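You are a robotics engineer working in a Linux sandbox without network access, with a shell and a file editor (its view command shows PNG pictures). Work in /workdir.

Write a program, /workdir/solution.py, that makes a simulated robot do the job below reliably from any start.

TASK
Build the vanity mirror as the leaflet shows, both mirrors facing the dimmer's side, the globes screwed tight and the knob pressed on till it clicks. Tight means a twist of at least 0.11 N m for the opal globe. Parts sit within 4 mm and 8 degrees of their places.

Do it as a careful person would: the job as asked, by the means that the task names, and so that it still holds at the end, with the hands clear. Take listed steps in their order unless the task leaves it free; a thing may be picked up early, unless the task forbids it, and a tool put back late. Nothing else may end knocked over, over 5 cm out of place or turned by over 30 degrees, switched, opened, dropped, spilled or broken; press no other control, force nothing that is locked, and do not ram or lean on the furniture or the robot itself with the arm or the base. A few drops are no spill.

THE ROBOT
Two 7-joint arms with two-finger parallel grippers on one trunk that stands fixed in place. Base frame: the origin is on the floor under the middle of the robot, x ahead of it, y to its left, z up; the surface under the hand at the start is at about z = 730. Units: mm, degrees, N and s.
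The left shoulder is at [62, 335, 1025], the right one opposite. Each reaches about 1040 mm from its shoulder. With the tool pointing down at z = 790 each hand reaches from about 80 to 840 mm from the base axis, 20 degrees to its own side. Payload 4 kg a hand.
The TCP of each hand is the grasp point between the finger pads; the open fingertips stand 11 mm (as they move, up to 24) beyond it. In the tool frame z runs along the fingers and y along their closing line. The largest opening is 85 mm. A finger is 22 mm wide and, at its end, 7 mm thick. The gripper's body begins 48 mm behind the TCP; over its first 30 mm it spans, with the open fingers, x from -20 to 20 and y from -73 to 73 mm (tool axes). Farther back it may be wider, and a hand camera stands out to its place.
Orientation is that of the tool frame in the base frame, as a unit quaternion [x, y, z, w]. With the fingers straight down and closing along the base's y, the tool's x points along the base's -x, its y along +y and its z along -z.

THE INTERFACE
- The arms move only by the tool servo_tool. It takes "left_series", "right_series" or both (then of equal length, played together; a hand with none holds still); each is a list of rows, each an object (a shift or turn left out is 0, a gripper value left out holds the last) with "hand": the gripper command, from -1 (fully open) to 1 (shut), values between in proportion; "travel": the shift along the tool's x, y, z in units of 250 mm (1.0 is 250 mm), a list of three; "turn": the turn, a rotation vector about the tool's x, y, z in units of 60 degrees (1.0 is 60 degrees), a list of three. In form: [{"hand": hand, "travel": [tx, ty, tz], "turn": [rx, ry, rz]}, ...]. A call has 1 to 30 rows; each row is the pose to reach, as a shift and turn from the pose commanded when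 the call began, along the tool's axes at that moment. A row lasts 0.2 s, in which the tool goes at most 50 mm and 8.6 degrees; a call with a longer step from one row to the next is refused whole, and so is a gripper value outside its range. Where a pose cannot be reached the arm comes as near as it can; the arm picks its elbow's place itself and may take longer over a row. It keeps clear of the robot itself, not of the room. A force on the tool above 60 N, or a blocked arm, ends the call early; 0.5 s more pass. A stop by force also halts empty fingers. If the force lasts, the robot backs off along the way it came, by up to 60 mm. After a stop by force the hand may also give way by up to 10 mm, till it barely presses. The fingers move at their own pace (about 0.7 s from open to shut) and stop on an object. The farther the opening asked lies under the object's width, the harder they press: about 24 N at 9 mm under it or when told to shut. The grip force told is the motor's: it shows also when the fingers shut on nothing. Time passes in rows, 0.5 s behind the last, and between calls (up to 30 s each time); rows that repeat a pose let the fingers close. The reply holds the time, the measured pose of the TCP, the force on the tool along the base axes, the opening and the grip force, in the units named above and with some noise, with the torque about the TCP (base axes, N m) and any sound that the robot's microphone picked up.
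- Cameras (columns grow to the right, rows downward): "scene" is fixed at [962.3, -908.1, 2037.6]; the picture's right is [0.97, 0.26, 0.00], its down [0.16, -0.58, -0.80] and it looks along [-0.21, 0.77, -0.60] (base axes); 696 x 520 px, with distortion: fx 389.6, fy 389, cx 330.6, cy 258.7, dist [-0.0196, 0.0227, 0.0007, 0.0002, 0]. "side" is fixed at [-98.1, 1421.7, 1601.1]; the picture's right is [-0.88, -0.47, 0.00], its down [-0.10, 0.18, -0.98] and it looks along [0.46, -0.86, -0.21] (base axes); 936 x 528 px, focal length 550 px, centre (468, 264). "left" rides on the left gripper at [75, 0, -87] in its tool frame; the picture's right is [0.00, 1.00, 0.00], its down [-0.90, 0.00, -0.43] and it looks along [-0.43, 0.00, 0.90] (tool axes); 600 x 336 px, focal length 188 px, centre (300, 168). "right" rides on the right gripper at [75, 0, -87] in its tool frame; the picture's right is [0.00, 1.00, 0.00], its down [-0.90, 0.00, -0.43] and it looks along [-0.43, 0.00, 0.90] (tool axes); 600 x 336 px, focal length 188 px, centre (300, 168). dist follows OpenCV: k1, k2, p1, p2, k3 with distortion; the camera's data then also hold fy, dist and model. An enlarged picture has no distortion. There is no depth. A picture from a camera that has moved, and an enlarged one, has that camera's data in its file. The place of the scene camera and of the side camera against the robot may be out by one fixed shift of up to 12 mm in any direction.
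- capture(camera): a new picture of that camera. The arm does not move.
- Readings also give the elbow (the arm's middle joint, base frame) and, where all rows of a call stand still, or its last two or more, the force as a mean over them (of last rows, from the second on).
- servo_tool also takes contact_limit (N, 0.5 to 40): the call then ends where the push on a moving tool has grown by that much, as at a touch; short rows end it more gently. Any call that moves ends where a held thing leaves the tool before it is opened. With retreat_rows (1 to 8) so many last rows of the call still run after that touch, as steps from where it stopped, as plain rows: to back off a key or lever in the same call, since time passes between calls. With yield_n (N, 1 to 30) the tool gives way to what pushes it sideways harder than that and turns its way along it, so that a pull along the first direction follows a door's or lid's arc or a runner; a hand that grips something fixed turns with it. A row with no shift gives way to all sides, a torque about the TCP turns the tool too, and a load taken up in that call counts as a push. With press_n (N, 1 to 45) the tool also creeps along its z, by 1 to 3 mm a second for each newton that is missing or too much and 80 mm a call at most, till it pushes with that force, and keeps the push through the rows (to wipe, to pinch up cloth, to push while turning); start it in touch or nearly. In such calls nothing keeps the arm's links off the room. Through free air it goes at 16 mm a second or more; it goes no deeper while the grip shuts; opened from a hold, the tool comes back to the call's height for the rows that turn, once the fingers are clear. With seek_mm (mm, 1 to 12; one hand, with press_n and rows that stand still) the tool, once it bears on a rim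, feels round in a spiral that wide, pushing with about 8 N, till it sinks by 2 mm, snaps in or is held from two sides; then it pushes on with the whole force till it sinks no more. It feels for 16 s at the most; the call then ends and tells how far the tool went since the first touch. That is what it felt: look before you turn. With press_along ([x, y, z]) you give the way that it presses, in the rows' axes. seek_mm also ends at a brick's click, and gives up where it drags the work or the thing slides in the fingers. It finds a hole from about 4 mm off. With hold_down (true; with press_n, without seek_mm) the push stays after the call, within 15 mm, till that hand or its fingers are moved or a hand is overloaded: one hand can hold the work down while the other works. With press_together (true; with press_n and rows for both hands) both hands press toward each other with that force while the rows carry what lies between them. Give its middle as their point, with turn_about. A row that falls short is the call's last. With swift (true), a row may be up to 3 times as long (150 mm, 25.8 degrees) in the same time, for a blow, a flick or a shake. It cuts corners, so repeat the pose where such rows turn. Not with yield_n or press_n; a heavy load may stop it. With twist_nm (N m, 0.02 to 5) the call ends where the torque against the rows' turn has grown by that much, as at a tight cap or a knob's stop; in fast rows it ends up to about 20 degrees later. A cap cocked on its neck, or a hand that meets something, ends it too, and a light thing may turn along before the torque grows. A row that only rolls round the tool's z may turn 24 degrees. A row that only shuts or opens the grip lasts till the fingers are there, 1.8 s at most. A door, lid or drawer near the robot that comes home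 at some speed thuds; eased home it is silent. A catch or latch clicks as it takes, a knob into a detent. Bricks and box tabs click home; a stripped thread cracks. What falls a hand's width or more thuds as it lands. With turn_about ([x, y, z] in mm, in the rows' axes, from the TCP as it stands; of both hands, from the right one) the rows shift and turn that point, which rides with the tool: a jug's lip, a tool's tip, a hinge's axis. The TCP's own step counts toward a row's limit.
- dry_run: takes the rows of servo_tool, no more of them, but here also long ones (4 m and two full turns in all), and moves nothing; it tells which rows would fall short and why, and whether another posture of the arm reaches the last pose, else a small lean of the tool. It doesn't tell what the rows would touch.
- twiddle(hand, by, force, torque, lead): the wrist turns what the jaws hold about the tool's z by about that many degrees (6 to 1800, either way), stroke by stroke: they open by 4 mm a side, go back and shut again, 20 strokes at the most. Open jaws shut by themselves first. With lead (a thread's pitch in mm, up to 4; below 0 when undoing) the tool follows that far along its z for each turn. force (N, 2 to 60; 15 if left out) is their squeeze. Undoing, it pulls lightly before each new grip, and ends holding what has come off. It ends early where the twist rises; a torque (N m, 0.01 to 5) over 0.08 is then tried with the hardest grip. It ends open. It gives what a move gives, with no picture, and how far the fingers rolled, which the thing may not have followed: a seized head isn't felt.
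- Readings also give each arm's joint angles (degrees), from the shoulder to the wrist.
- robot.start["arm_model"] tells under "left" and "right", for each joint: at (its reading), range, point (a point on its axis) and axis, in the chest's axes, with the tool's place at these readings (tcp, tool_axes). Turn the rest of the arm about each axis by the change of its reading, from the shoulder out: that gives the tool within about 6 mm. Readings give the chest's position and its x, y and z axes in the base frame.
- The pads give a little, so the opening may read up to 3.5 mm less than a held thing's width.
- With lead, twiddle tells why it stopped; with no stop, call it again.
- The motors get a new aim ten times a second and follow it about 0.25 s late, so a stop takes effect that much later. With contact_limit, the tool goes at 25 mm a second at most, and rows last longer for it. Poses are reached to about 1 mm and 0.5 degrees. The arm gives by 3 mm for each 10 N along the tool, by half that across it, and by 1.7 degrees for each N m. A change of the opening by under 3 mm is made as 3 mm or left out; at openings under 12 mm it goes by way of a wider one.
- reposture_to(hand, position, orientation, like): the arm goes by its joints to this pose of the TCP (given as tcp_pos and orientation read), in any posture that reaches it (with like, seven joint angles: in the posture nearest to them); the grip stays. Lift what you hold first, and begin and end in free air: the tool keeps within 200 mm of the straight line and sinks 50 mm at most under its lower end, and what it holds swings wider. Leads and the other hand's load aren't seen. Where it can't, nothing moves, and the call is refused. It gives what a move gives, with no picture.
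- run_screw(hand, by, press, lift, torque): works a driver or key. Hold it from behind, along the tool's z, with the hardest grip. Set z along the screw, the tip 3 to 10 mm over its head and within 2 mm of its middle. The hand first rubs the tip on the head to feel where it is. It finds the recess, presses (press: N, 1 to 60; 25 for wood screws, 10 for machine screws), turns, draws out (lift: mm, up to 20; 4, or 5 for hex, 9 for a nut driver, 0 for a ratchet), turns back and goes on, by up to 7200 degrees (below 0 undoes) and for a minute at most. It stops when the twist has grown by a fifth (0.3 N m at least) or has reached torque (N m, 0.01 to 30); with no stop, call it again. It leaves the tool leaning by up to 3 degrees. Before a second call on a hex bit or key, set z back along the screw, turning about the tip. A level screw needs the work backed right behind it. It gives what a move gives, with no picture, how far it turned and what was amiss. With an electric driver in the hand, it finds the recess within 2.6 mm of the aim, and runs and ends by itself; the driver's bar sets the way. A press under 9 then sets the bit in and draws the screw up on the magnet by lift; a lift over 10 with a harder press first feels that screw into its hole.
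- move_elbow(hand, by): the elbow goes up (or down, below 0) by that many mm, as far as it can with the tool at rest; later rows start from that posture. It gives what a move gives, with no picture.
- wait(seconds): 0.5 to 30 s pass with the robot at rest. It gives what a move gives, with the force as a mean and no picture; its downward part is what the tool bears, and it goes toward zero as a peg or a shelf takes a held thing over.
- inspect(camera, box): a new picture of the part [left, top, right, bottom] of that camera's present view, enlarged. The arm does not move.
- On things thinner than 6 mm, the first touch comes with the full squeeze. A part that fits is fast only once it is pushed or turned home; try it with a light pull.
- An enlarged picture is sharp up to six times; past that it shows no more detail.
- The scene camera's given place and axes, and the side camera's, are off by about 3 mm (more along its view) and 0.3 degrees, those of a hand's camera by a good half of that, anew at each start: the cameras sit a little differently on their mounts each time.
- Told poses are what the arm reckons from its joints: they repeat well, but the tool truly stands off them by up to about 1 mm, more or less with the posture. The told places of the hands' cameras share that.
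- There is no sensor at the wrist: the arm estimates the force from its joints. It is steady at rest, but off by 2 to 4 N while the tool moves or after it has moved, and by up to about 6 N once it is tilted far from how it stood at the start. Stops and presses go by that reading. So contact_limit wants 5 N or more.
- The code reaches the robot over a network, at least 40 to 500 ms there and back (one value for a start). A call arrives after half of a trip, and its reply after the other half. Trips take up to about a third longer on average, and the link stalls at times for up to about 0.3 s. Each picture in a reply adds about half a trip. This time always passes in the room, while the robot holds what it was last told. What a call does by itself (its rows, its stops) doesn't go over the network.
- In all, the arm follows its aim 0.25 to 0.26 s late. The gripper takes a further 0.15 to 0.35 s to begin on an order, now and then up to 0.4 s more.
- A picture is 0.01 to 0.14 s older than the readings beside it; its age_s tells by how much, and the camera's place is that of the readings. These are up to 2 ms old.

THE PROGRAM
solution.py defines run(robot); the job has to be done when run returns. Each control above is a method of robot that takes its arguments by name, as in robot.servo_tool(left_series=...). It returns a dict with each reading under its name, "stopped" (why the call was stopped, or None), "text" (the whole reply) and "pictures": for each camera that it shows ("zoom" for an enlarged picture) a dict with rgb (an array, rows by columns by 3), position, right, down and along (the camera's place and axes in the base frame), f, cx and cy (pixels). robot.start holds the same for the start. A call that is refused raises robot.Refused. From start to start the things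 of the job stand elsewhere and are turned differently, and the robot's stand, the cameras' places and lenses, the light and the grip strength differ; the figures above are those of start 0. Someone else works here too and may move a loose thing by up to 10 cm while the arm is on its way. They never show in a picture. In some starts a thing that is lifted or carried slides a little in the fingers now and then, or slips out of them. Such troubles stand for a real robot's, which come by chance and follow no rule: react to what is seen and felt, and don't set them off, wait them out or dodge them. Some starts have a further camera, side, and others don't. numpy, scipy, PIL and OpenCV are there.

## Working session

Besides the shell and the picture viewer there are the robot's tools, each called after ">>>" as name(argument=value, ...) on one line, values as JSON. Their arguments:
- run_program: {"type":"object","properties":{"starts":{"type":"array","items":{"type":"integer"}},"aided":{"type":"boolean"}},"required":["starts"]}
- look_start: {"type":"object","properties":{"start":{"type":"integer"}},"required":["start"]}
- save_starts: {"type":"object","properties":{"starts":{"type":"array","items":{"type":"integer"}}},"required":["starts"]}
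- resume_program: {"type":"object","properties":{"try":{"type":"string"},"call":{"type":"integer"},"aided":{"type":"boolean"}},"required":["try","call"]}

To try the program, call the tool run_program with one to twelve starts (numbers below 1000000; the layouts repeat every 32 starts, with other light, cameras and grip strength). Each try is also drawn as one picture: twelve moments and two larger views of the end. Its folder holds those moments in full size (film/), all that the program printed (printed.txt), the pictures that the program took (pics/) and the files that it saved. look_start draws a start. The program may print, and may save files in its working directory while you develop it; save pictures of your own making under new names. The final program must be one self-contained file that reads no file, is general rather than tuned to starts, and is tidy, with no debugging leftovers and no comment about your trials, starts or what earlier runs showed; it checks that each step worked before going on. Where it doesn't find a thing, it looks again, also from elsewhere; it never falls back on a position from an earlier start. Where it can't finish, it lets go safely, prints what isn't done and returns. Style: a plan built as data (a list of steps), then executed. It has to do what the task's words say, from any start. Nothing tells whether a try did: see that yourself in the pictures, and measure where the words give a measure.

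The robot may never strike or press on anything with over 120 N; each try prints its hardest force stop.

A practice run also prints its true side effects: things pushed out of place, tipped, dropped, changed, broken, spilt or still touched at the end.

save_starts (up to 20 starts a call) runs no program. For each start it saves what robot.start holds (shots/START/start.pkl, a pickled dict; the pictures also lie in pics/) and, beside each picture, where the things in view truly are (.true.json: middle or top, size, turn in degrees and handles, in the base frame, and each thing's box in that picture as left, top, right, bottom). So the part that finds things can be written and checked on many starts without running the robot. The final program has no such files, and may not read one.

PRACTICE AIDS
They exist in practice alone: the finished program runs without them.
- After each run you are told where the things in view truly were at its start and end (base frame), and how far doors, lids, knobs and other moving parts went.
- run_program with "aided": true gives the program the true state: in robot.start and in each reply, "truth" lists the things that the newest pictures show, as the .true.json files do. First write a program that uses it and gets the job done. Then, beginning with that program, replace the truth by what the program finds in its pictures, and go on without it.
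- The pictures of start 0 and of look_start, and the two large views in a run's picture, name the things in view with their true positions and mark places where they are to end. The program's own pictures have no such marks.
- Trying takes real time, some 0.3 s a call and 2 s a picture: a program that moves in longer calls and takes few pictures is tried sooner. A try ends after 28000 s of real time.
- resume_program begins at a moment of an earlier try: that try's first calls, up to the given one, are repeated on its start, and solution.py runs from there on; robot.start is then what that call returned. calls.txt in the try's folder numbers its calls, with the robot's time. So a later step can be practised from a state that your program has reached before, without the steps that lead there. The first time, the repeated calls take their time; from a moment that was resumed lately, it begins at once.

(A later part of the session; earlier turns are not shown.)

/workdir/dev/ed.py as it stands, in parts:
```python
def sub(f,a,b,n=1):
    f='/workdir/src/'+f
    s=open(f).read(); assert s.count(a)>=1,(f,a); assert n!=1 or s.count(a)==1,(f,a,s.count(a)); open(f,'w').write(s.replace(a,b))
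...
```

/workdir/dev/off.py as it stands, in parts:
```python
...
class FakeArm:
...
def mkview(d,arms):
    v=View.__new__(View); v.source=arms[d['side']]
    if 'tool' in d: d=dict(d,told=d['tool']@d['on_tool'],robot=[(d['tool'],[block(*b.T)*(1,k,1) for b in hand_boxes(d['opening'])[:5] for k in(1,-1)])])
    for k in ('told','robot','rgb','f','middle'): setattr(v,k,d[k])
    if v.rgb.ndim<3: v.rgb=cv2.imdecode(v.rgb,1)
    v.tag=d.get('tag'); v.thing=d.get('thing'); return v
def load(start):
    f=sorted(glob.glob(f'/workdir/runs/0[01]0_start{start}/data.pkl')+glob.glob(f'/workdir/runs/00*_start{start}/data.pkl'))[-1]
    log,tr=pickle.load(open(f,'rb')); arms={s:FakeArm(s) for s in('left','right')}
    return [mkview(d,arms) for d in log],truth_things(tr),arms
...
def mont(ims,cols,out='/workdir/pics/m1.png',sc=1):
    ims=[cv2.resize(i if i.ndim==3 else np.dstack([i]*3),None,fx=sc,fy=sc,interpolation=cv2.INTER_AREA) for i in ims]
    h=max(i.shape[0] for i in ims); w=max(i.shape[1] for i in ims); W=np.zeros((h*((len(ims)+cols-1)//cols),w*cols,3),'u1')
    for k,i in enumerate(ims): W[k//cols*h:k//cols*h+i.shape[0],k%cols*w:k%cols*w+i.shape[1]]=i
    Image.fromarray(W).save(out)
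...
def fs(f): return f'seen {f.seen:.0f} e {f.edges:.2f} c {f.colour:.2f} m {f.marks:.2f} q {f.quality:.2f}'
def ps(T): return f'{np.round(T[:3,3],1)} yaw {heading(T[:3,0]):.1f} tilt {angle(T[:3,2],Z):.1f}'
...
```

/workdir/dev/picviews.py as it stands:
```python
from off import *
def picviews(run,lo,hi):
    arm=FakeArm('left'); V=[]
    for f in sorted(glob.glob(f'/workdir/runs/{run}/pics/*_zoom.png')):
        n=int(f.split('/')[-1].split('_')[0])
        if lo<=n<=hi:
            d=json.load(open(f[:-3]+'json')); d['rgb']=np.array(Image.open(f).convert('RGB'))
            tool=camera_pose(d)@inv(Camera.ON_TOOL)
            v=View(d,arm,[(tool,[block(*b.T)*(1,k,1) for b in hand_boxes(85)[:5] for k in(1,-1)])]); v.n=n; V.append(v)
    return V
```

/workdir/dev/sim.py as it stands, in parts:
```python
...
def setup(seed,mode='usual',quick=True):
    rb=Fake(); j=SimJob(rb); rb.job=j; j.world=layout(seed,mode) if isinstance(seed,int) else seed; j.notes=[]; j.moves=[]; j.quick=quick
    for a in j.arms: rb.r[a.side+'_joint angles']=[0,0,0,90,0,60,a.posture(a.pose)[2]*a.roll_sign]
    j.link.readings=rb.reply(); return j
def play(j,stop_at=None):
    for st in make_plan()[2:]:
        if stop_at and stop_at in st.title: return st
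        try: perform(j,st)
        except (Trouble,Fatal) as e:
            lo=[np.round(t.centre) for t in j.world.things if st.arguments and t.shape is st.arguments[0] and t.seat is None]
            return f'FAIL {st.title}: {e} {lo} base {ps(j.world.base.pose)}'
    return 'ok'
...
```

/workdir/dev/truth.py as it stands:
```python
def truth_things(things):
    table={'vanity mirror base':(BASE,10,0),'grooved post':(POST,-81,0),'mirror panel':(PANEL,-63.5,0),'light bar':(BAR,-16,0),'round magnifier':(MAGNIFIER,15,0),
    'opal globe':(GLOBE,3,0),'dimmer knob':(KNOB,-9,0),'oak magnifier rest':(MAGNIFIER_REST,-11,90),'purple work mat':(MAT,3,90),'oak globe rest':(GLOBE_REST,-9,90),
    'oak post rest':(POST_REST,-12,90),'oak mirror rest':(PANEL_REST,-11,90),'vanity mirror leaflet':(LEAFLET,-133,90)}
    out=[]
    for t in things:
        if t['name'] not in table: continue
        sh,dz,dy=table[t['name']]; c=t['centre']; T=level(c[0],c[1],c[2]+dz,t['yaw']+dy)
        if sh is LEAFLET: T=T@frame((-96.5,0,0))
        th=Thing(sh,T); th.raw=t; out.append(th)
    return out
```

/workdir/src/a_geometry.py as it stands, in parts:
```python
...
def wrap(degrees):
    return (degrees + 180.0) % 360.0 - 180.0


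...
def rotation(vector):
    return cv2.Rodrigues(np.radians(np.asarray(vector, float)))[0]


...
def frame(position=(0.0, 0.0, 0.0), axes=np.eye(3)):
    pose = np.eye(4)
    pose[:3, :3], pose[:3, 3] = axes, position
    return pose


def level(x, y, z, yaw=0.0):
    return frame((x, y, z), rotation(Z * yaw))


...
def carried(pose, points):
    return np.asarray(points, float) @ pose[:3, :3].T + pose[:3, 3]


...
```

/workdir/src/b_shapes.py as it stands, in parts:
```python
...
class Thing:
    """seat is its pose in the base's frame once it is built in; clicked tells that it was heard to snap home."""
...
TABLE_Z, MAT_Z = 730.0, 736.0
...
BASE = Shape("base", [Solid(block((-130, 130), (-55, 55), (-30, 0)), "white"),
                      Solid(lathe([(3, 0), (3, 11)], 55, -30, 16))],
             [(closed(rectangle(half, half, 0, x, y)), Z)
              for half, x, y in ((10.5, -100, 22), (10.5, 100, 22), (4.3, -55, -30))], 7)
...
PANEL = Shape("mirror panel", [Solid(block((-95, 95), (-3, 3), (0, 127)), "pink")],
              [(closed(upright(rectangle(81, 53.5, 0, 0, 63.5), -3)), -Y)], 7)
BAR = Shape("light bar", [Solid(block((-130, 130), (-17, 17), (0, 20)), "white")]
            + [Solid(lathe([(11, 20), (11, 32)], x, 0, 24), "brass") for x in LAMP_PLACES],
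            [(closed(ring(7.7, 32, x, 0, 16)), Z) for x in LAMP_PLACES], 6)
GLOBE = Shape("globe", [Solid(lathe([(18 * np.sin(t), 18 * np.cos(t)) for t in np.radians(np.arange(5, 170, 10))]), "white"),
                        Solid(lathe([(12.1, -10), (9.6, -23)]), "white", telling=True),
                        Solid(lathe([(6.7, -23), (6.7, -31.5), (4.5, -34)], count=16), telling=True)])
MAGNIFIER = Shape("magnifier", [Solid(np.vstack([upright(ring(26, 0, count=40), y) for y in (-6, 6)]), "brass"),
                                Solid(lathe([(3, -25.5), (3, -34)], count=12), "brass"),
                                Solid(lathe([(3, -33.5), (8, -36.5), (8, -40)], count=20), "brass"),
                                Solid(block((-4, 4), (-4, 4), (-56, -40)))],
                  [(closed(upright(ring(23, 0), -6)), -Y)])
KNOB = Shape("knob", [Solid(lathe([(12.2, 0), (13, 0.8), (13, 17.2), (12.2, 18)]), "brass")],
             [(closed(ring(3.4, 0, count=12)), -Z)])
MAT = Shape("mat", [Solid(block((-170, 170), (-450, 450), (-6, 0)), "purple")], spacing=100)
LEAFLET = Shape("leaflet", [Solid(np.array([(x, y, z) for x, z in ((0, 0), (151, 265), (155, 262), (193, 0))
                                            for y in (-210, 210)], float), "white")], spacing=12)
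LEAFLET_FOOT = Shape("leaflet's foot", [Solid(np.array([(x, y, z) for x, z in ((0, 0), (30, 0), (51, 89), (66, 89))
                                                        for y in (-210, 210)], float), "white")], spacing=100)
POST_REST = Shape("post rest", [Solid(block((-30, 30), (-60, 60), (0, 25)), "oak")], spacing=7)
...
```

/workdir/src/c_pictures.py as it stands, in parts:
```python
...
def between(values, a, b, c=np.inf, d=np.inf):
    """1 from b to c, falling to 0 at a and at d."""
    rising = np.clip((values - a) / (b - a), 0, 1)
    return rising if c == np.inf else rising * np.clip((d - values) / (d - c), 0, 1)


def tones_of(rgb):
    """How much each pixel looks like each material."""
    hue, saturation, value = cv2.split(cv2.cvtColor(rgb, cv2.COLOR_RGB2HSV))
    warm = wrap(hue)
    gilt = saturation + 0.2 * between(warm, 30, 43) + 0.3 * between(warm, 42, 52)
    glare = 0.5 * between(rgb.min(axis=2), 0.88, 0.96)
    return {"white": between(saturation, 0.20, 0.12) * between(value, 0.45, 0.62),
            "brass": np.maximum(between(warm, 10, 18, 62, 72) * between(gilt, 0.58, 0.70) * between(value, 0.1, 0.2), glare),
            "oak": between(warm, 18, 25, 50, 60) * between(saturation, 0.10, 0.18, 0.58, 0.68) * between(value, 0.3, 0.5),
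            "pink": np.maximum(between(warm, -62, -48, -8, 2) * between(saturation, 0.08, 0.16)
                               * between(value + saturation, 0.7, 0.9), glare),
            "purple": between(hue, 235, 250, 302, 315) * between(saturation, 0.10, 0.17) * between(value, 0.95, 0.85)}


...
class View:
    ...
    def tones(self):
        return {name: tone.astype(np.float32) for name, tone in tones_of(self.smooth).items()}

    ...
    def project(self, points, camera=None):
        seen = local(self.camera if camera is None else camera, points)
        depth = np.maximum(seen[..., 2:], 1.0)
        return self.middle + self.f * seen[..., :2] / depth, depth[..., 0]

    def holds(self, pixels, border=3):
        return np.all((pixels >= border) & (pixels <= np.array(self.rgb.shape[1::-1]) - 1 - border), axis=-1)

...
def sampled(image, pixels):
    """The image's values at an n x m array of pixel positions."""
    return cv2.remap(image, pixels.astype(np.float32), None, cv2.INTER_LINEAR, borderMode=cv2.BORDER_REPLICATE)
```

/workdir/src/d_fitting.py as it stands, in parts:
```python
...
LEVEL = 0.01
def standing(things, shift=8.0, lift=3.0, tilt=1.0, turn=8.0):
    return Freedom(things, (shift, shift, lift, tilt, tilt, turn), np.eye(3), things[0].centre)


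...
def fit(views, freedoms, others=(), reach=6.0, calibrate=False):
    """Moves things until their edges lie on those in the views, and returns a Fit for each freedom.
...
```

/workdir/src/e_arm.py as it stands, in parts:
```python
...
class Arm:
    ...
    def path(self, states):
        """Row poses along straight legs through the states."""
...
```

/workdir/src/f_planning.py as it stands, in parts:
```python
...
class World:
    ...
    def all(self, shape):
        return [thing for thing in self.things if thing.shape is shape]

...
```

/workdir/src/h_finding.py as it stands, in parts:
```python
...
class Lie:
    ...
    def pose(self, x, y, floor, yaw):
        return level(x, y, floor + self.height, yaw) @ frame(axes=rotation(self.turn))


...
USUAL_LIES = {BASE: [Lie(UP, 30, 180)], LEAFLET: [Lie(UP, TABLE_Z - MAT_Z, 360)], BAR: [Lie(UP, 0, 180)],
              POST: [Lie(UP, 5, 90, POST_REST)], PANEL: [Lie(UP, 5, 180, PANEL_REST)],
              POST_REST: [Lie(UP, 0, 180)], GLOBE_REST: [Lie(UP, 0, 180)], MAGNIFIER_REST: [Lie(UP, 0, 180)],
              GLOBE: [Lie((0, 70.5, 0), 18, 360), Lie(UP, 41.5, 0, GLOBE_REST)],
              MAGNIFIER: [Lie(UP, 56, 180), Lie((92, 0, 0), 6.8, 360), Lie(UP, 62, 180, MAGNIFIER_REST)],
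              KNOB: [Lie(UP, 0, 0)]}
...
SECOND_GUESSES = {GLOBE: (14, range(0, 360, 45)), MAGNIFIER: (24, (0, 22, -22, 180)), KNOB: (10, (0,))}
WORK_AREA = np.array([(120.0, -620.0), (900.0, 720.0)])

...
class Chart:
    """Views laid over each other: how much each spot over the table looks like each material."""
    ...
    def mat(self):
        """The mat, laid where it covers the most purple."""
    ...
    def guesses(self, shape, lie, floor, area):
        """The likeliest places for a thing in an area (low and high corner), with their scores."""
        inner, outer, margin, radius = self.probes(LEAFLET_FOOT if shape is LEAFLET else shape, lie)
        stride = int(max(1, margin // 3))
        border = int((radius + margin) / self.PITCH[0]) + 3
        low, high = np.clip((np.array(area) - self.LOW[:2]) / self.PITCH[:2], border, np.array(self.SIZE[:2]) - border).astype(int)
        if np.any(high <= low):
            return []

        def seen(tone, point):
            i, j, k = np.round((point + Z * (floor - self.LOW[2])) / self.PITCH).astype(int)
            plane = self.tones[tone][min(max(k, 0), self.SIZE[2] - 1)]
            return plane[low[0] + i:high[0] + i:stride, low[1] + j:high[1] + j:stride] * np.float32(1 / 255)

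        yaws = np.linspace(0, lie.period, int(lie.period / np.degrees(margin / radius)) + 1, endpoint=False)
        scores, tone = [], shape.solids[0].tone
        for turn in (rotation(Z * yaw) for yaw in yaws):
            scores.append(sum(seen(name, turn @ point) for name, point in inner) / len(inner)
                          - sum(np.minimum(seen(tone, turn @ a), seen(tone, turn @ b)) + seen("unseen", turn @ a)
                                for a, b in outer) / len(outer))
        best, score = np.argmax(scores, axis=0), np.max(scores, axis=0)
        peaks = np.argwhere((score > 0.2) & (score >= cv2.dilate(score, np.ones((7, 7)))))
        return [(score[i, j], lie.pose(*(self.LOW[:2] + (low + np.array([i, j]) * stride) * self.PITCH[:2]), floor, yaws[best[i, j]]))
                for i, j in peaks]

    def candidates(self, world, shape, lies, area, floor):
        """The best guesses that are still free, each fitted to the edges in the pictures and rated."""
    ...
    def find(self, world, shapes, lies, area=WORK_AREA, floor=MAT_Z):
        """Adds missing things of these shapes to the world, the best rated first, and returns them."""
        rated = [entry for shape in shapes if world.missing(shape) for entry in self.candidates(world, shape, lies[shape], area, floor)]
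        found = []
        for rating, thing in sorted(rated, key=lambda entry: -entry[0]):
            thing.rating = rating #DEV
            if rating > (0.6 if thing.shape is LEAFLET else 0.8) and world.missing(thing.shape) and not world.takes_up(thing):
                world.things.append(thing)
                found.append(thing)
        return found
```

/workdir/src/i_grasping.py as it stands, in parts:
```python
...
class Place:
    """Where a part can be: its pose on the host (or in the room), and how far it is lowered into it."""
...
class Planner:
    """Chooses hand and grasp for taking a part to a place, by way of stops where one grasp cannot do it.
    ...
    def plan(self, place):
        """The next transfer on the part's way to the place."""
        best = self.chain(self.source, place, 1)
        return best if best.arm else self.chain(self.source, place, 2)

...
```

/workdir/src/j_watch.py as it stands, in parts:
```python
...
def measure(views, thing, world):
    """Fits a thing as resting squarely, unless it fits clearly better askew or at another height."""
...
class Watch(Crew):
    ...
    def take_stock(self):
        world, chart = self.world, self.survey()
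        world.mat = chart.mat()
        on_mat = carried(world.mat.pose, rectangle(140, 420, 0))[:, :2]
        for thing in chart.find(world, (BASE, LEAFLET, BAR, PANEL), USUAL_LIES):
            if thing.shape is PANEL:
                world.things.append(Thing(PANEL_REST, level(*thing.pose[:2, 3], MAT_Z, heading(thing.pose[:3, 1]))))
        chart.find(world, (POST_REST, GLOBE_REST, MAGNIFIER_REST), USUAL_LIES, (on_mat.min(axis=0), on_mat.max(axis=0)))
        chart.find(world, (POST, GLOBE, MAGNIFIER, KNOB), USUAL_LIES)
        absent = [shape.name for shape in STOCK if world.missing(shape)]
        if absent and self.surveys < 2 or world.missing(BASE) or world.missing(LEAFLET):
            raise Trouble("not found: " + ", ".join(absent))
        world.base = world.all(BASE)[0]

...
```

```bash
cd /workdir; export PYTHONPATH=$PYTHONPATH:/workdir/dev; cat > dev/mk_survey.py <<'E'
from off import *
import os,re
os.makedirs('/tmp/sv',exist_ok=True)
for d in sorted(glob.glob('/workdir/runs/02[6-9]_*')+glob.glob('/workdir/runs/03*_*')):
    n=d.split('/')[-1]
    if not os.path.exists(d+'/data.pkl') or os.path.exists(f'/tmp/sv/{n}.pkl') or n.startswith('031'): continue
    raw,fits=pickle.load(open(d+'/data.pkl','rb'))
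    if len(raw)<40: continue
    tr={}
    for v in raw[:30]:
        for t in v['truth'] or []: tr.setdefault((t['name'],tuple(np.round(np.array(t['centre'])/15))),t)
    lf=[t for v in raw for t in v['truth'] or [] if 'leaflet' in t['name']][:1]
    pickle.dump((raw[3:18],list(tr.values())+lf),open(f'/tmp/sv/{n}.pkl','wb'))
E
python dev/mk_survey.py; ls /tmp/sv | wc -l; cat > /tmp/m.py <<'E'
from off import *
for f in sorted(glob.glob('/tmp/sv/*.pkl')):
    raw,tr=pickle.load(open(f,'rb')); arms={s:FakeArm(s) for s in('left','right')}
    V=[mkview(d,arms) for d in raw]; L=[t for t in truth_things(tr) if t.shape is LEAFLET][0]
    out=[]
    for pts in (np.array([(x,y,x*265/151) for x in (3,10,20,30,40,50) for y in range(-200,201,20)]),np.array([(x,y,0) for x in (10,40,80) for y in (-230,-225,225,230)])):
        P=carried(L.pose,pts); c=[]
        for v in V:
            px,_=v.project(P); ok=v.holds(px)
            if ok.any(): c.append(cv2.cvtColor(sampled(v.smooth,px[ok][None]),cv2.COLOR_RGB2HSV)[0])
        c=np.vstack(c); out.append(f'h {np.median(wrap(c[:,0])):4.0f} s {np.percentile(c[:,1],15):.2f} {np.median(c[:,1]):.2f} {np.percentile(c[:,1],85):.2f} v {np.percentile(c[:,2],15):.2f} {np.median(c[:,2]):.2f}')
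    print(f[8:-4].ljust(13),' | '.join(out))
E
python /tmp/m.py | sort -k6 -n | awk 'NR<6 || NR%4==0 || NR>52'
```

```text
53
029_start69   h  -70 s 0.01 0.02 0.05 v 0.62 0.81 | h   23 s 0.03 0.40 0.45 v 0.47 0.68
030_start69   h  -78 s 0.01 0.02 0.05 v 0.62 0.81 | h   23 s 0.03 0.40 0.45 v 0.48 0.68
032_start69   h  -81 s 0.01 0.02 0.05 v 0.63 0.82 | h   23 s 0.03 0.40 0.45 v 0.50 0.70
032_start99   h  -14 s 0.00 0.02 0.07 v 0.77 0.96 | h   23 s 0.15 0.40 0.46 v 0.63 0.88
033_start99   h  -14 s 0.00 0.03 0.07 v 0.76 0.95 | h   24 s 0.15 0.40 0.46 v 0.63 0.86
026_start36   h  -43 s 0.04 0.05 0.08 v 0.53 0.70 | h   22 s 0.08 0.43 0.49 v 0.39 0.65
029_start67   h  -24 s 0.03 0.06 0.15 v 0.47 0.72 | h   21 s 0.13 0.40 0.49 v 0.42 0.72
033_start107  h   -2 s 0.03 0.06 0.12 v 0.65 0.85 | h   21 s 0.11 0.45 0.50 v 0.45 0.84
029_start73   h  -22 s 0.04 0.07 0.11 v 0.58 0.75 | h   21 s 0.15 0.45 0.48 v 0.40 0.75
030_start78   h  -26 s 0.04 0.07 0.11 v 0.64 0.86 | h   19 s 0.31 0.45 0.48 v 0.49 0.77
035_start111  h   -0 s 0.02 0.07 0.16 v 0.65 0.82 | h   20 s 0.21 0.45 0.52 v 0.48 0.77
033_start97   h   14 s 0.05 0.08 0.14 v 0.60 0.78 | h   21 s 0.06 0.46 0.53 v 0.37 0.75
032_start106  h    4 s 0.06 0.09 0.15 v 0.54 0.75 | h   21 s 0.16 0.52 0.56 v 0.36 0.56
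026_start40   h    4 s 0.08 0.10 0.16 v 0.59 0.78 | h   18 s 0.08 0.44 0.54 v 0.35 0.80
029_start64   h   12 s 0.06 0.10 0.18 v 0.67 0.85 | h   22 s 0.16 0.47 0.55 v 0.46 0.86
033_start102  h    8 s 0.08 0.11 0.18 v 0.66 0.88 | h   20 s 0.21 0.46 0.53 v 0.52 0.80
032_start104  h   16 s 0.10 0.14 0.20 v 0.50 0.70 | h   21 s 0.10 0.47 0.55 v 0.38 0.70
035_start18   h   13 s 0.08 0.17 0.25 v 0.59 0.80 | h   20 s 0.20 0.50 0.60 v 0.46 0.68
```

```bash
cd /workdir; export PYTHONPATH=$PYTHONPATH:/workdir/dev; cat > /tmp/e.py <<'E'
from ed import *
sub('c_pictures','''            "purple": between(hue, 235, 250, 302, 315) * between(saturation, 0.10, 0.17) * between(value, 0.95, 0.85)}''',
'''            "paper": between(saturation, 0.36, 0.26) * between(value, 0.3, 0.45) * (1 - purple), "purple": purple}''')
sub('c_pictures','''    return {"white"''','''    purple = between(hue, 235, 250, 302, 315) * between(saturation, 0.10, 0.17) * between(value, 0.95, 0.85)
    return {"white"''')
sub('b_shapes','''for y in (-210, 210)], float), "white")], spacing=12)''','''for y in (-210, 210)], float), "paper")], spacing=12)''')
sub('b_shapes','''for y in (-210, 210)], float), "white")], spacing=100)''','''for y in (-210, 210)], float), "paper")], spacing=100)''')
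sub('h_finding','rating > (0.6 if thing.shape is LEAFLET else 0.8) and','rating > 0.8 and')
E
cat dev/ed.py; python /tmp/e.py; cat > dev/t_leaf.py <<'E'
from picviews import *
k=int(sys.argv[1])
def test(n,V,L):
    c=Chart(V); w=World(); w.mat=c.mat()
    r=sorted(c.candidates(w,LEAFLET,USUAL_LIES[LEAFLET],WORK_AREA,MAT_Z),key=lambda e:-e[0])
    g=sorted(c.guesses(LEAFLET,USUAL_LIES[LEAFLET][0],MAT_Z,WORK_AREA),key=lambda e:-e[0])
    print(n.ljust(13),'guess',[(round(float(s),2),round(norm((p-L)[:2,3]))) for s,p in g[:2]],'rated',[(round(float(s),2),round(norm((t.pose-L)[:2,3]))) for s,t in r[:3]],flush=True)
if k==0:
    test('034_18',picviews('034_start18',0,140)[3:18],level(645.5,43,730,-2))
for f in sorted(glob.glob('/tmp/sv/*.pkl'))[::-1][k::2][:int(sys.argv[2])]:
    raw,tr=pickle.load(open(f,'rb')); arms={s:FakeArm(s) for s in('left','right')}
    test(f[8:-4],[mkview(d,arms) for d in raw],[t for t in truth_things(tr) if t.shape is LEAFLET][0].pose)
E
(python dev/t_leaf.py 0 14 > /tmp/o0 & python dev/t_leaf.py 1 14 > /tmp/o1; wait); cat /tmp/o0 /tmp/o1
```

```text
def sub(f,a,b,n=1):
    f='/workdir/src/'+f
    s=open(f).read(); assert s.count(a)>=1,(f,a); assert n!=1 or s.count(a)==1,(f,a,s.count(a)); open(f,'w').write(s.replace(a,b))
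def cut(f,a,b,new):
    f='/workdir/src/'+f
    s=open(f).read(); i=s.index(a); j=s.index(b,i) if b else len(s); open(f,'w').write(s[:i]+new+s[j:])
034_18        guess [(0.47, 65), (0.45, 174)] rated [(0.72, 174), (0.71, 72), (0.58, 89)]
035_start82   guess [(0.64, 127), (0.6, 4)] rated [(1.35, 4), (0.82, 70), (0.55, 129)]
035_start18   guess [(0.46, 65), (0.44, 182)] rated [(0.71, 73), (0.61, 88), (0.6, 181)]
035_start110  guess [(0.7, 141), (0.6, 12)] rated [(1.32, 2), (0.88, 156), (0.62, 151)]
033_start99   guess [(0.58, 5), (0.56, 68)] rated [(1.27, 1), (0.86, 56), (0.83, 93)]
033_start97   guess [(0.64, 2), (0.57, 243)] rated [(1.35, 1), (0.93, 56), (0.55, 160)]
033_start103  guess [(0.57, 139), (0.56, 76)] rated [(1.34, 2), (0.8, 84), (0.66, 94)]
033_start101  guess [(0.58, 3), (0.52, 103)] rated [(1.41, 2), (0.59, 120), (0.57, 408)]
032_start99   guess [(0.58, 5), (0.57, 68)] rated [(1.27, 1), (0.86, 56), (0.83, 94)]
032_start70   guess [(0.61, 4), (0.53, 107)] rated [(1.3, 2), (1.0, 642), (0.65, 203)]
032_start108  guess [(0.65, 286), (0.61, 3)] rated [(1.42, 2), (0.63, 283), (0.58, 257)]
032_start105  guess [(0.62, 2), (0.56, 238)] rated [(1.41, 2), (0.98, 46), (0.57, 294)]
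030_start78   guess [(0.62, 124), (0.6, 6)] rated [(1.33, 2), (0.52, 528), (0.51, 463)]
030_start70   guess [(0.61, 4), (0.52, 107)] rated [(1.3, 2), (0.9, 643), (0.89, 640)]
030_start68   guess [(0.61, 3), (0.6, 154)] rated [(1.3, 1), (0.82, 45), (0.76, 78)]
035_start50   guess [(0.6, 145), (0.55, 4)] rated [(1.33, 1), (0.64, 76), (0.63, 91)]
035_start111  guess [(0.61, 12), (0.61, 145)] rated [(1.28, 8), (0.88, 156), (0.83, 54)]
035_start109  guess [(0.62, 4), (0.6, 152)] rated [(1.29, 2), (0.8, 52), (0.58, 153)]
033_start98   guess [(0.63, 7), (0.61, 136)] rated [(1.19, 4), (0.82, 54), (0.56, 135)]
033_start107  guess [(0.62, 3), (0.56, 56)] rated [(1.32, 1), (0.81, 55), (0.7, 92)]
033_start102  guess [(0.63, 4), (0.53, 674)] rated [(1.32, 2), (0.55, 106), (0.54, 202)]
033_start100  guess [(0.62, 145), (0.61, 3)] rated [(1.4, 1), (0.85, 46), (0.79, 56)]
032_start96   guess [(0.63, 9), (0.6, 124)] rated [(1.34, 2), (0.61, 125), (0.56, 116)]
032_start69   guess [(0.55, 3), (0.49, 414)] rated [(1.41, 2), (0.7, 123), (0.57, 407)]
032_start106  guess [(0.66, 290), (0.64, 248)] rated [(1.36, 0), (0.59, 324), (0.55, 242)]
032_start104  guess [(0.63, 4), (0.61, 229)] rated [(1.34, 1), (0.69, 386), (0.61, 215)]
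030_start71   guess [(0.63, 7), (0.59, 139)] rated [(1.36, 4), (0.77, 205), (0.74, 75)]
030_start69   guess [(0.55, 3), (0.49, 414)] rated [(1.4, 1), (0.7, 123), (0.57, 406)]
030_start66   guess [(0.65, 136), (0.61, 10)] rated [(1.26, 5), (0.8, 60), (0.55, 138)]Traceback (most recent call last):
  File "/tmp/e.py", line 2, in <module>
    sub('c_pictures','''            "purple": between(hue, 235, 250, 302, 315) * between(saturation, 0.10, 0.17) * between(value, 0.95, 0.85)}''',
    ~~~^^^^^^^^^^^^^^^^^^^^^^^^^^^^^^^^^^^^^^^^^^^^^^^^^^^^^^^^^^^^^^^^^^^^^^^^^^^^^^^^^^^^^^^^^^^^^^^^^^^^^^^^^^^^^^^^^^^^^^^^^^^^^^^^^^^^^^^^^^^
    '''            "paper": between(saturation, 0.36, 0.26) * between(value, 0.3, 0.45) * (1 - purple), "purple": purple}''')
    ^^^^^^^^^^^^^^^^^^^^^^^^^^^^^^^^^^^^^^^^^^^^^^^^^^^^^^^^^^^^^^^^^^^^^^^^^^^^^^^^^^^^^^^^^^^^^^^^^^^^^^^^^^^^^^^^^^^^^^^^^
  File "/workdir/dev/ed.py", line 3, in sub
    s=open(f).read(); assert s.count(a)>=1,(f,a); assert n!=1 or s.count(a)==1,(f,a,s.count(a)); open(f,'w').write(s.replace(a,b))
      ~~~~^^^
FileNotFoundError: [Errno 2] No such file or directory: '/workdir/src/c_pictures'
```

```bash
cd /workdir; export PYTHONPATH=$PYTHONPATH:/workdir/dev; sed -i "s/sub('\([a-z_]*\)'/sub('\1.py'/" /tmp/e.py; python /tmp/e.py; (python dev/t_leaf.py 0 27 > /tmp/o0 & python dev/t_leaf.py 1 27 > /tmp/o1; wait); cat /tmp/o0 /tmp/o1 | sed 's/_start/_/; s/[(),]//g'
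```

```text
034_18        guess [0.62 3 0.6 174] rated [1.37 4 0.77 71 0.77 174]
035_82   guess [0.62 608 0.58 181] rated [1.3 2 0.6 180 0.59 597]
035_18   guess [0.62 4 0.62 127] rated [1.37 4 0.88 173 0.79 73]
035_110  guess [0.6 123 0.57 6] rated [1.32 2 0.83 56 0.51 574]
033_99   guess [0.52 5 0.5 68] rated [1.24 1 0.67 583 0.63 211]
033_97   guess [0.56 2 0.55 182] rated [1.33 1 0.53 156 0.52 180]
033_103  guess [0.59 607 0.58 595] rated [1.31 2 0.79 83 0.63 184]
033_101  guess [0.54 3 0.52 414] rated [1.4 2 0.59 408 0.54 597]
032_99   guess [0.52 5 0.51 354] rated [1.24 1 0.64 211 0.51 541]
032_70   guess [0.54 4 0.51 66] rated [1.28 2 1.19 643 0.67 204]
032_108  guess [0.6 461 0.59 292] rated [0.97 299 0.54 460 0.54 358]
032_105  guess [0.54 317 0.54 93] rated [1.38 2 0.57 56 0.55 509]
030_78   guess [0.61 115 0.57 6] rated [1.31 2 0.56 106 0.52 527]
030_70   guess [0.54 4 0.52 66] rated [1.28 2 0.91 643 0.89 640]
030_68   guess [0.61 171 0.58 207] rated [1.3 1 0.89 160 0.85 203]
030_65   guess [0.55 131 0.55 2] rated [1.27 2 0.68 183 0.63 184]
029_78   guess [0.61 124 0.56 6] rated [1.31 2 0.56 459 0.52 572]
029_73   guess [0.59 560 0.55 481] rated [1.29 2 0.53 557 0.53 51]
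029_69   guess [0.52 3 0.51 453] rated [1.38 1 0.57 423 0.54 601]
029_67   guess [0.55 5 0.54 279] rated [1.27 3 0.59 176 0.5 601]
028_47   guess [0.59 55 0.56 7] rated [1.26 3 0.94 684 0.87 156]
028_38   guess [0.57 4 0.54 674] rated [1.36 1 1.21 645 1.03 640]
028_34   guess [0.6 55 0.59 7] rated [1.27 2 0.55 54 0.53 135]
028_13   guess [0.58 143 0.55 71] rated [1.33 1 0.61 143 0.51 71]
026_46   guess [0.64 194 0.58 6] rated [1.37 2 0.87 108 0.79 213]
026_42   guess [0.64 577 0.61 566] rated [1.3 3 0.82 68 0.68 565]
026_40   guess [0.57 4 0.53 129] rated [1.35 3 0.57 96 0.56 126]
026_12   guess [0.56 3 0.56 297] rated [1.27 3 0.53 322 0.53 267]
035_50   guess [0.66 608 0.59 174] rated [1.36 1 0.69 173 0.6 583]
035_111  guess [0.59 55 0.56 7] rated [1.22 2 0.93 685 0.58 406]
035_109  guess [0.56 4 0.56 71] rated [1.27 2 0.84 171 0.56 365]
033_98   guess [0.58 2 0.57 64] rated [1.28 1 0.81 53 0.55 66]
033_107  guess [0.56 65 0.55 3] rated [1.29 1 0.63 217 0.62 405]
033_102  guess [0.56 4 0.54 674] rated [1.33 2 1.2 648 0.92 642]
033_100  guess [0.57 6 0.57 171] rated [1.39 1 0.87 160 0.85 202]
032_96   guess [0.59 274 0.59 308] rated [1.31 2 0.53 271 0.52 63]
032_69   guess [0.52 444 0.52 3] rated [1.38 2 0.57 480 0.54 447]
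032_106  guess [0.64 588 0.62 255] rated [1.38 0 0.77 282 0.57 567]
032_104  guess [0.59 4 0.53 67] rated [1.36 1 0.68 186 0.58 129]
030_71   guess [0.63 600 0.6 595] rated [1.35 4 0.92 177 0.76 179]
030_69   guess [0.52 443 0.52 3] rated [1.37 1 0.57 439 0.55 482]
030_66   guess [0.63 10 0.62 73] rated [1.27 5 0.57 72 0.52 150]
030_36   guess [0.59 207 0.56 162] rated [1.33 3 1.06 204 0.87 162]
029_75   guess [0.58 3 0.58 65] rated [1.25 1 0.59 406 0.57 128]
029_72   guess [0.61 571 0.56 8] rated [1.41 3 0.63 187 0.58 119]
029_68   guess [0.59 171 0.58 207] rated [1.29 0 0.87 160 0.83 43]
029_64   guess [0.64 286 0.63 256] rated [1.25 2 0.86 163 0.57 315]
028_39   guess [0.62 600 0.57 139] rated [1.34 2 0.79 75 0.54 592]
028_35   guess [0.58 548 0.56 602] rated [1.27 3 0.61 603 0.54 598]
028_33   guess [0.57 9 0.54 243] rated [1.18 10 0.64 159 0.63 185]
028_12   guess [0.58 65 0.57 3] rated [1.12 5 0.53 143 0.49 465]
026_43   guess [0.55 3 0.54 65] rated [1.35 2 0.74 113 0.61 403]
026_41   guess [0.56 303 0.54 7] rated [1.32 0 0.7 95 0.58 303]
026_36   guess [0.56 171 0.56 54] rated [1.34 3 1.05 204 0.87 162]
```

```bash
cd /workdir; export PYTHONPATH=$PYTHONPATH:/workdir/dev; cat > /tmp/e.py <<'E'
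from ed import *
sub('h_finding.py','''        stride = int(max(1, margin // 3))
''','''        outer = outer[outer[:, 0, 0] < LEAFLET_FOOT.box[1, 0]] if shape is LEAFLET else outer
        stride = int(max(1, margin // 3))
''')
E
python /tmp/e.py; cat > /tmp/m.py <<'E'
from picviews import *
ims=[]
for n in ('032_start70','032_start108','030_start36'):
    raw,tr=pickle.load(open(f'/tmp/sv/{n}.pkl','rb')); arms={s:FakeArm(s) for s in('left','right')}
    V=[mkview(d,arms) for d in raw]; L=[t for t in truth_things(tr) if t.shape is LEAFLET][0].pose
    c=Chart(V); w=World(); w.mat=c.mat()
    g=sorted(c.guesses(LEAFLET,USUAL_LIES[LEAFLET][0],MAT_Z,WORK_AREA),key=lambda e:-e[0])
    print(n,[(round(float(s),2),round(norm((p-L)[:2,3]))) for s,p in g[:8]])
    r=sorted(c.candidates(w,LEAFLET,USUAL_LIES[LEAFLET],WORK_AREA,MAT_Z),key=lambda e:-e[0])
    for s,t in r[:3]:
        f=fit(V,[standing([t],4,3,LEVEL,5)],[],4)[0]; print('  ',round(s,2),ps(t.pose),fs(f))
    for k in (0,8): ims.append(np.ascontiguousarray(c.tones['paper'][k][::-1,::-1]))
mont(ims,2)
E
python /tmp/m.py
```

```text
032_start70 [(0.93, 4), (0.77, 199), (0.77, 200), (0.73, 642), (0.69, 234), (0.67, 514), (0.66, 227), (0.66, 638)]
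   1.4 [796.8 112.7 736.7] yaw 2.3 tilt 0.0 seen 5718 e 0.94 c 0.95 m 0.50 q 0.92
   1.26 [ 873.8 -528.   730.1] yaw -90.0 tilt 0.0 seen 1017 e 0.73 c 0.70 m 0.50 q 0.64
   0.88 [ 804.8 -528.2  730.1] yaw -90.0 tilt 0.0 seen 1345 e 0.61 c 0.52 m 0.50 q 0.49
032_start108 [(0.94, 3), (0.9, 292), (0.84, 312), (0.8, 334), (0.8, 288), (0.77, 83), (0.75, 402), (0.72, 511)]
   1.51 [637.8 100.3 732.1] yaw -0.9 tilt 0.0 seen 5184 e 0.92 c 0.95 m 0.50 q 0.90
   1.06 [ 845.4 -115.   730.8] yaw 89.1 tilt 0.0 seen 4771 e 0.62 c 0.73 m 0.50 q 0.56
   0.8 [638.5 185.9 733.2] yaw -0.9 tilt 0.0 seen 5388 e 0.51 c 0.64 m 0.50 q 0.44
030_start36 [(0.96, 153), (0.93, 6), (0.88, 164), (0.8, 674), (0.79, 171), (0.79, 657), (0.78, 48), (0.77, 78)]
   1.45 [595.8 -18.9 733.6] yaw 0.0 tilt 0.0 seen 4143 e 0.95 c 0.97 m 0.50 q 0.94
   0.98 [756.5 636.3 730.9] yaw 89.9 tilt 0.0 seen 1573 e 0.50 c 0.63 m 0.50 q 0.42
   0.89 [594.9 -67.3 735.1] yaw 0.0 tilt 0.0 seen 3865 e 0.60 c 0.72 m 0.50 q 0.53
```

View /workdir/pics/m1.png

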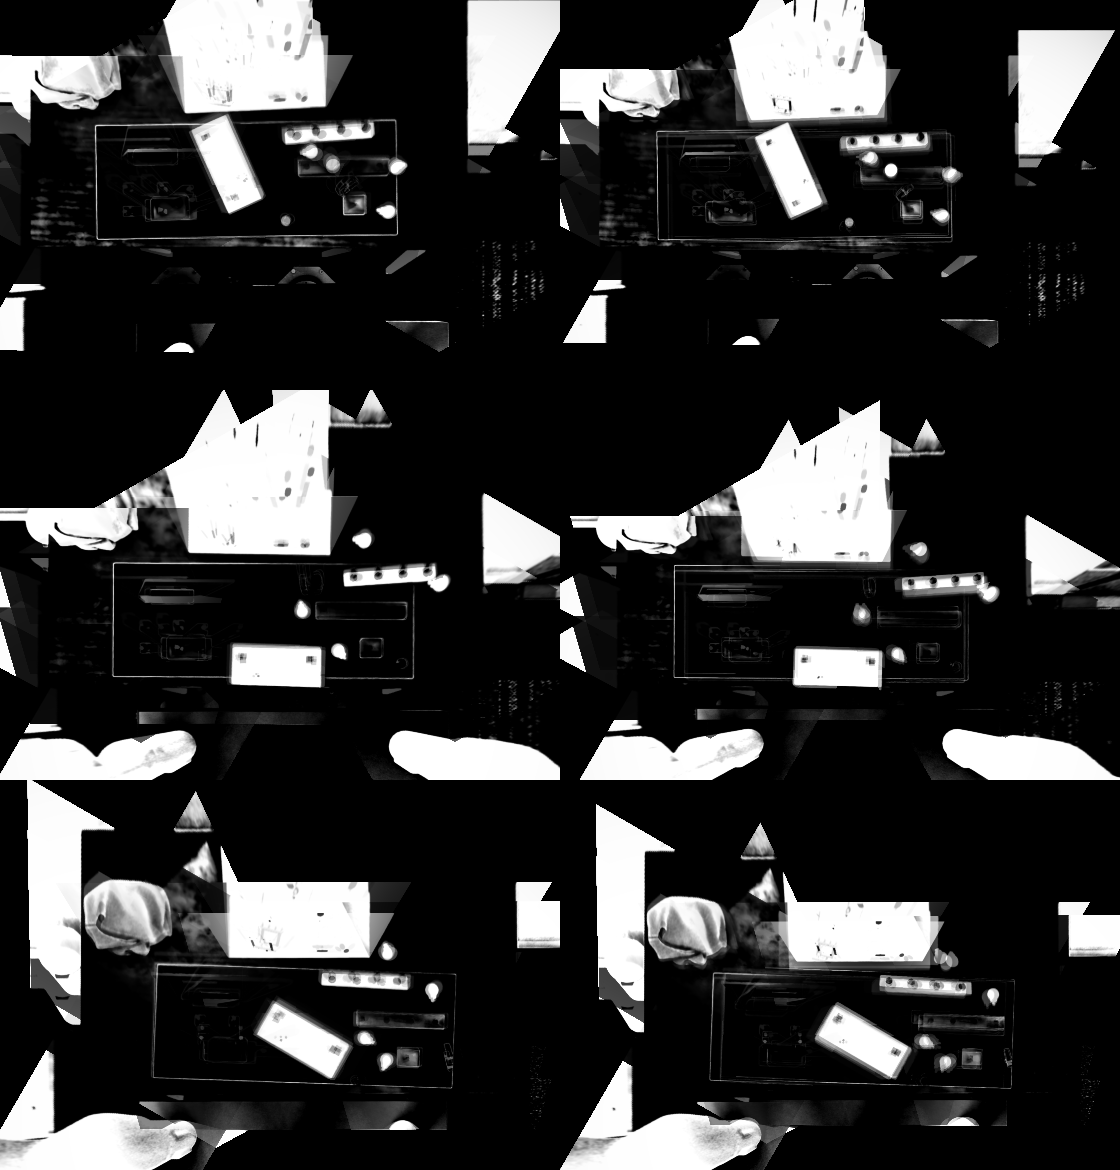

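```bash
cd /workdir; sed -n 1,200p dev/sim.py | cut -c1-230
```

```text
"""planning harness: python sim.py first last [mode]"""
from off import *
import copy,traceback
START=pickle.load(open('/workdir/shots/3/start.pkl','rb'))
def layout(seed,mode='usual'):
    r=np.random.default_rng(seed); w=World(); U=r.uniform
    M=level(U(385,605 if seed<1000 else 450),U(-40,185),MAT_Z,U(-2,2)); w.mat=Thing(MAT,M)
    def add(sh,x,y,z,yaw): t=Thing(sh,M@level(x,y,z,yaw)); w.things.append(t); return t
    add(LEAFLET,U(285,315)-96.5,U(-25,25),-6,U(-2,2))
    add(POST_REST,-85,230,0,0); add(PANEL_REST,70,280,0,0); add(GLOBE_REST,25,-290,0,0); add(MAGNIFIER_REST,-85,-320,0,0)
    add(POST,-85,265,5,-90); add(POST,-85,195,5,180); add(PANEL,70,280,5,-90)
    def free(t,gap):
        R=Room(w); 
        if t.shape is GLOBE: return min(norm(np.vstack(R.clouds)-p,axis=1).min()-q for p,q in((t.pose[:3,3],18),(carried(t.pose,(0,0,-24)),10)))>gap
        return R.round_part(t.pose,t.shape)>gap and not w.takes_up(t)
    while 1:
        b=Thing(BASE,M@level(U(-75,40) if U()<(0 if seed>=1000 else .9) else U(-145,-75),U(-55,55),30,U(-180,180)))
        if free(b,15): break
    w.things.append(b); w.base=b
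    for sh in (BAR,MAGNIFIER,GLOBE,GLOBE,GLOBE,GLOBE,KNOB):
        lie=USUAL_LIES[sh][0]
        if sh is MAGNIFIER and U()<.2: lie=USUAL_LIES[sh][1]
        if mode=='fallen' and sh is KNOB: lie=OTHER_LIES[KNOB][0]
        if mode=='fallen' and sh is MAGNIFIER: lie=USUAL_LIES[sh][1]
        for k in range(3000):
            p=carried(M,(U(-210,235),U(-500,-90),0)); t=Thing(sh,lie.pose(*p[:2],w.floor(p),U(-180,180)))
            if sh is MAGNIFIER and U()<.5: t.pose=t.pose@level(0,0,0,180)
            if sh is KNOB and mode=='fallen' and U()<.5: t.pose=lookalikes(KNOB,level(*p[:2],w.floor(p),0))[1]
            under=w.floor(carried(t.pose,sh.corners*(.6,.6,1)))
            if under.max()>w.floor(p): t.pose=shifted(t.pose,Z*(6 if sh is BAR else 0))
            if local(M,carried(t.pose,sh.corners))[:,0].min()<-225 or norm(p[:2])>795: continue
            if sh is not BAR and under.min()!=under.max(): continue
            if free(t,U(1,20) if sh is GLOBE else 15) and box_distance(local(b.pose,carried(t.pose,sh.skin)),BASE.box[None])>18: break
        else: raise RuntimeError('crowded')
        w.things.append(t)
    if mode=='fallen':
        t=w.all(POST)[0]; w.things.remove(t)
        while 1:
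            p=carried(M,(U(-130,130),U(-100,380),0)); t.pose=OTHER_LIES[POST][1].pose(*p[:2],MAT_Z,U(-180,180))@level(0,0,0,90*r.integers(4))
            if w.floor(outline(t)).min()==MAT_Z and free(t,5): break
        w.things.append(t)
    return w
class Fake:
    class Refused(Exception): pass
    def __init__(s):
        s.start=dict(START); s.r={k:v for k,v in START.items() if k.startswith(('left','right','chest'))}; s.job=None; s.rows=0; s.low=99
    def reply(s): return dict(s.r,stopped=None,text='torque asked for',heard='snap')
    def move_elbow(s,**k): return s.reply()
    def twiddle(s,**k): return s.reply()
    def servo_tool(s,left_series=None,right_series=None,**o):
        side='left' if left_series else 'right'; rows=left_series or right_series; arm=s.job.arms[side=='right']; P=arm.pose; roll=arm.roll
        for row in rows:
            Q=P@frame(np.array(row['travel'])*250,rotation(np.array(row['turn'])*60)); roll+=wrap(arm.posture(Q)[2]-roll); s.rows+=1
            sp,bend=arm.posture(Q)[:2]
            if abs(roll)>172 or sp>arm.upper+arm.fore-3 or bend>115: s.job.notes.append(f'LIMIT roll {roll:.0f} span {sp:.0f} bend {bend:.0f}')
        s.r=dict(s.r); s.r[side+'_tcp_pos']=Q[:3,3].tolist(); s.r[side+'_orientation']=Rotation.from_matrix(Q[:3,:3]).as_quat().tolist()
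        w=(1-rows[-1]['hand'])/2*85.2
        s.r[side+'_gripper_width']=max(w,s.job.width) if w<s.job.width else w
        s.r[side+'_joint angles']=[0,0,0,90,0,60,roll*arm.roll_sign]; s.r[side+'_elbow']=arm.posture(Q)[3].tolist()
        return s.reply()
class SimJob(Job):
    width=0
    def picture(s,arm,points): return None
    def close_views(s,thing):
        d=170+0.7*thing.shape.radius; s.look(outline(thing),d,(80,65,55),subject=thing)
        az=[heading(levelled(thing)[:3,1])+t for t in (0,30,150,180,210,330)]; s.look(outline(thing),d,(50,60,40),az,subject=thing); return []
    def examine(s,thing):
        if not s.quick: s.close_views(thing)
        return True
    def confirm(s,arm,part): s.width=HANDLING[part.shape].width; return np.eye(4)
    def sight(s,arm,place): arm.load.pose=arm.pose@arm.in_hand
    def sees_base(s,views): return True
    def sits_at(s,*a): return True
    def let_go(s,arm):
        part=arm.load; Job.let_go(s,arm); part.pose=shifted(part.pose,Z*(1 if s.place.depth else 3)); s.width=0
    def put_down(s,arm,place):
        s.place=place; s.moves.append(arm.load.shape.name[:4]+('' if place.host is s.world.base else '>rest' if place.host else '>mat')+f'{angle(arm.in_hand[2,:3],-Z):.0f}'); Job.put_down(s,arm,place)
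    def twist_leaning(s,*a): s.moves.append('LEAN'); return True
    def go(s,arm,pose):
        if s.quick: s.link.robot.servo_tool(**arm.rows([pose])); s.link.readings=s.link.robot.reply(); arm.aim=pose; s.notes.clear(); s.link.readings[arm.side+'_joint angles'][6]=arm.posture(pose)[2]*arm.roll_sign
        else: Job.go(s,arm,pose)
    def park(s,arm):
        if not s.quick: Job.park(s,arm)
def setup(seed,mode='usual',quick=True):
    rb=Fake(); j=SimJob(rb); rb.job=j; j.world=layout(seed,mode) if isinstance(seed,int) else seed; j.notes=[]; j.moves=[]; j.quick=quick
    for a in j.arms: rb.r[a.side+'_joint angles']=[0,0,0,90,0,60,a.posture(a.pose)[2]*a.roll_sign]
    j.link.readings=rb.reply(); return j
def play(j,stop_at=None):
    for st in make_plan()[2:]:
        if stop_at and stop_at in st.title: return st
        try: perform(j,st)
        except (Trouble,Fatal) as e:
            lo=[np.round(t.centre) for t in j.world.things if st.arguments and t.shape is st.arguments[0] and t.seat is None]
            return f'FAIL {st.title}: {e} {lo} base {ps(j.world.base.pose)}'
    return 'ok'
def plot(w,out='/workdir/pics/m1.png',extra=()):
    im=np.full((900,1300,3),255,'u1')
    def px(p): return np.round(np.stack([700-p[:,1],950-p[:,0]],1)).astype(np.int32)
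    for t in [w.mat]+sorted(w.things,key=lambda t:t.centre[2]):
        for so in t.shape.solids:
            h=cv2.convexHull(px(carried(t.pose,so.corners))); cv2.fillConvexPoly(im,h,dict(white=(230,230,230),brass=(220,180,0),oak=(160,110,60),pink=(255,150,180),purple=(170,150,210)).get(so.tone,(90,90,90))); cv2.polylines(im,
    Image.fromarray(im[::1,150:1250]).save(out)
if __name__=='__main__':
    mode=sys.argv[3] if len(sys.argv)>3 else 'usual'
    for seed in range(int(sys.argv[1]),int(sys.argv[2])):
        t0=time.process_time()
        try: j=setup(seed,mode,'full' not in sys.argv); r=play(j)
        except Exception: r=traceback.format_exc()[-500:]
        print(seed,r,'|',' '.join(j.moves),'|',j.notes[:2],f'{time.process_time()-t0:.0f}s',j.link.robot.rows,flush=True)
```

```bash
cd /workdir; export PYTHONPATH=$PYTHONPATH:/workdir/dev; cat > /tmp/e.py <<'E'
from ed import *
sub('h_finding.py','''WORK_AREA = np.array([(120.0, -620.0), (900.0, 720.0)])''','''WORK_AREA, AHEAD = np.array([(120.0, -620.0), (900.0, 720.0)]), np.array([(250.0, -420.0), (950.0, 480.0)])''')
sub('h_finding.py','rating > 0.8 and','rating > (1.1 if thing.shape is LEAFLET else 0.8) and')
sub('j_watch.py','''        for thing in chart.find(world, (BASE, LEAFLET, BAR, PANEL), USUAL_LIES):''','''        chart.find(world, (LEAFLET,), USUAL_LIES, AHEAD)
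        for thing in chart.find(world, (BASE, BAR, PANEL), USUAL_LIES):''')
E
python /tmp/e.py; cat > /tmp/m.py <<'E'
from sim import *
from picviews import picviews
V=picviews('034_start18',752,762); print([v.n for v in V])
w=World(); w.mat=Thing(MAT,level(452,30,MAT_Z,0))
for pair in ((0,1),(4,5)):
    g=Thing(GLOBE,USUAL_LIES[GLOBE][0].pose(541,-425,MAT_Z,0)); w.things=[g]
    f=measure([V[k] for k in pair],g,w); print(ps(g.pose),fs(f),g.centre)
j=setup(3); play(j,'set globe 1'); w=j.world
for t in w.all(GLOBE)[1:]: w.things.remove(t)
g=w.all(GLOBE)[0]; place=Place(w.base,level(35,22,189),6)
for t in w.things:
    if t.shape in (KNOB,MAGNIFIER): w.things.remove(t)
for tilt in (30,100,120,135,150,165,180):
    out=[]
    for yaw in range(0,360,60):
        g.pose=level(541,-425,MAT_Z+(18 if tilt>60 else 31),yaw)@frame(axes=rotation(Y*tilt))
        t0=time.time(); tr=Planner(w,j.arms,g).plan(place); out.append(f'{tr.cost:.0f}({time.time()-t0:.0f}s)')
    print(tilt,out)
E
python /tmp/m.py
```

```text
[752, 755, 756, 757, 760, 762]
[ 546.4 -420.6  754.8] yaw 142.1 tilt 37.4 seen 253 e 0.76 c 0.44 m 0.73 q 0.59 [ 550.12954452 -423.66440786  748.46112856]
[ 546.4 -420.5  755.4] yaw 178.8 tilt 136.9 seen 400 e 0.82 c 0.52 m 0.79 q 0.66 [ 540.89944317 -420.02236145  761.24286508]
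30 ['3(0s)', '2(0s)', '3(0s)', '5(0s)', '2(0s)', '2(0s)']
100 ['28(0s)', '20(0s)', '24(0s)', '26(0s)', '18(0s)', '20(0s)']
120 ['61(2s)', '35(0s)', '36(0s)', '46(1s)', '24(0s)', '32(0s)']
135 ['70(2s)', '63(2s)', '65(2s)', '67(2s)', '33(0s)', '63(2s)']
150 ['inf(1s)', '88(2s)', '81(2s)', '75(2s)', '65(2s)', '81(2s)']
165 ['inf(1s)', '102(2s)', '106(2s)', 'inf(1s)', '73(2s)', '113(2s)']
180 ['inf(1s)', 'inf(1s)', 'inf(1s)', 'inf(1s)', 'inf(1s)', 'inf(1s)']
```

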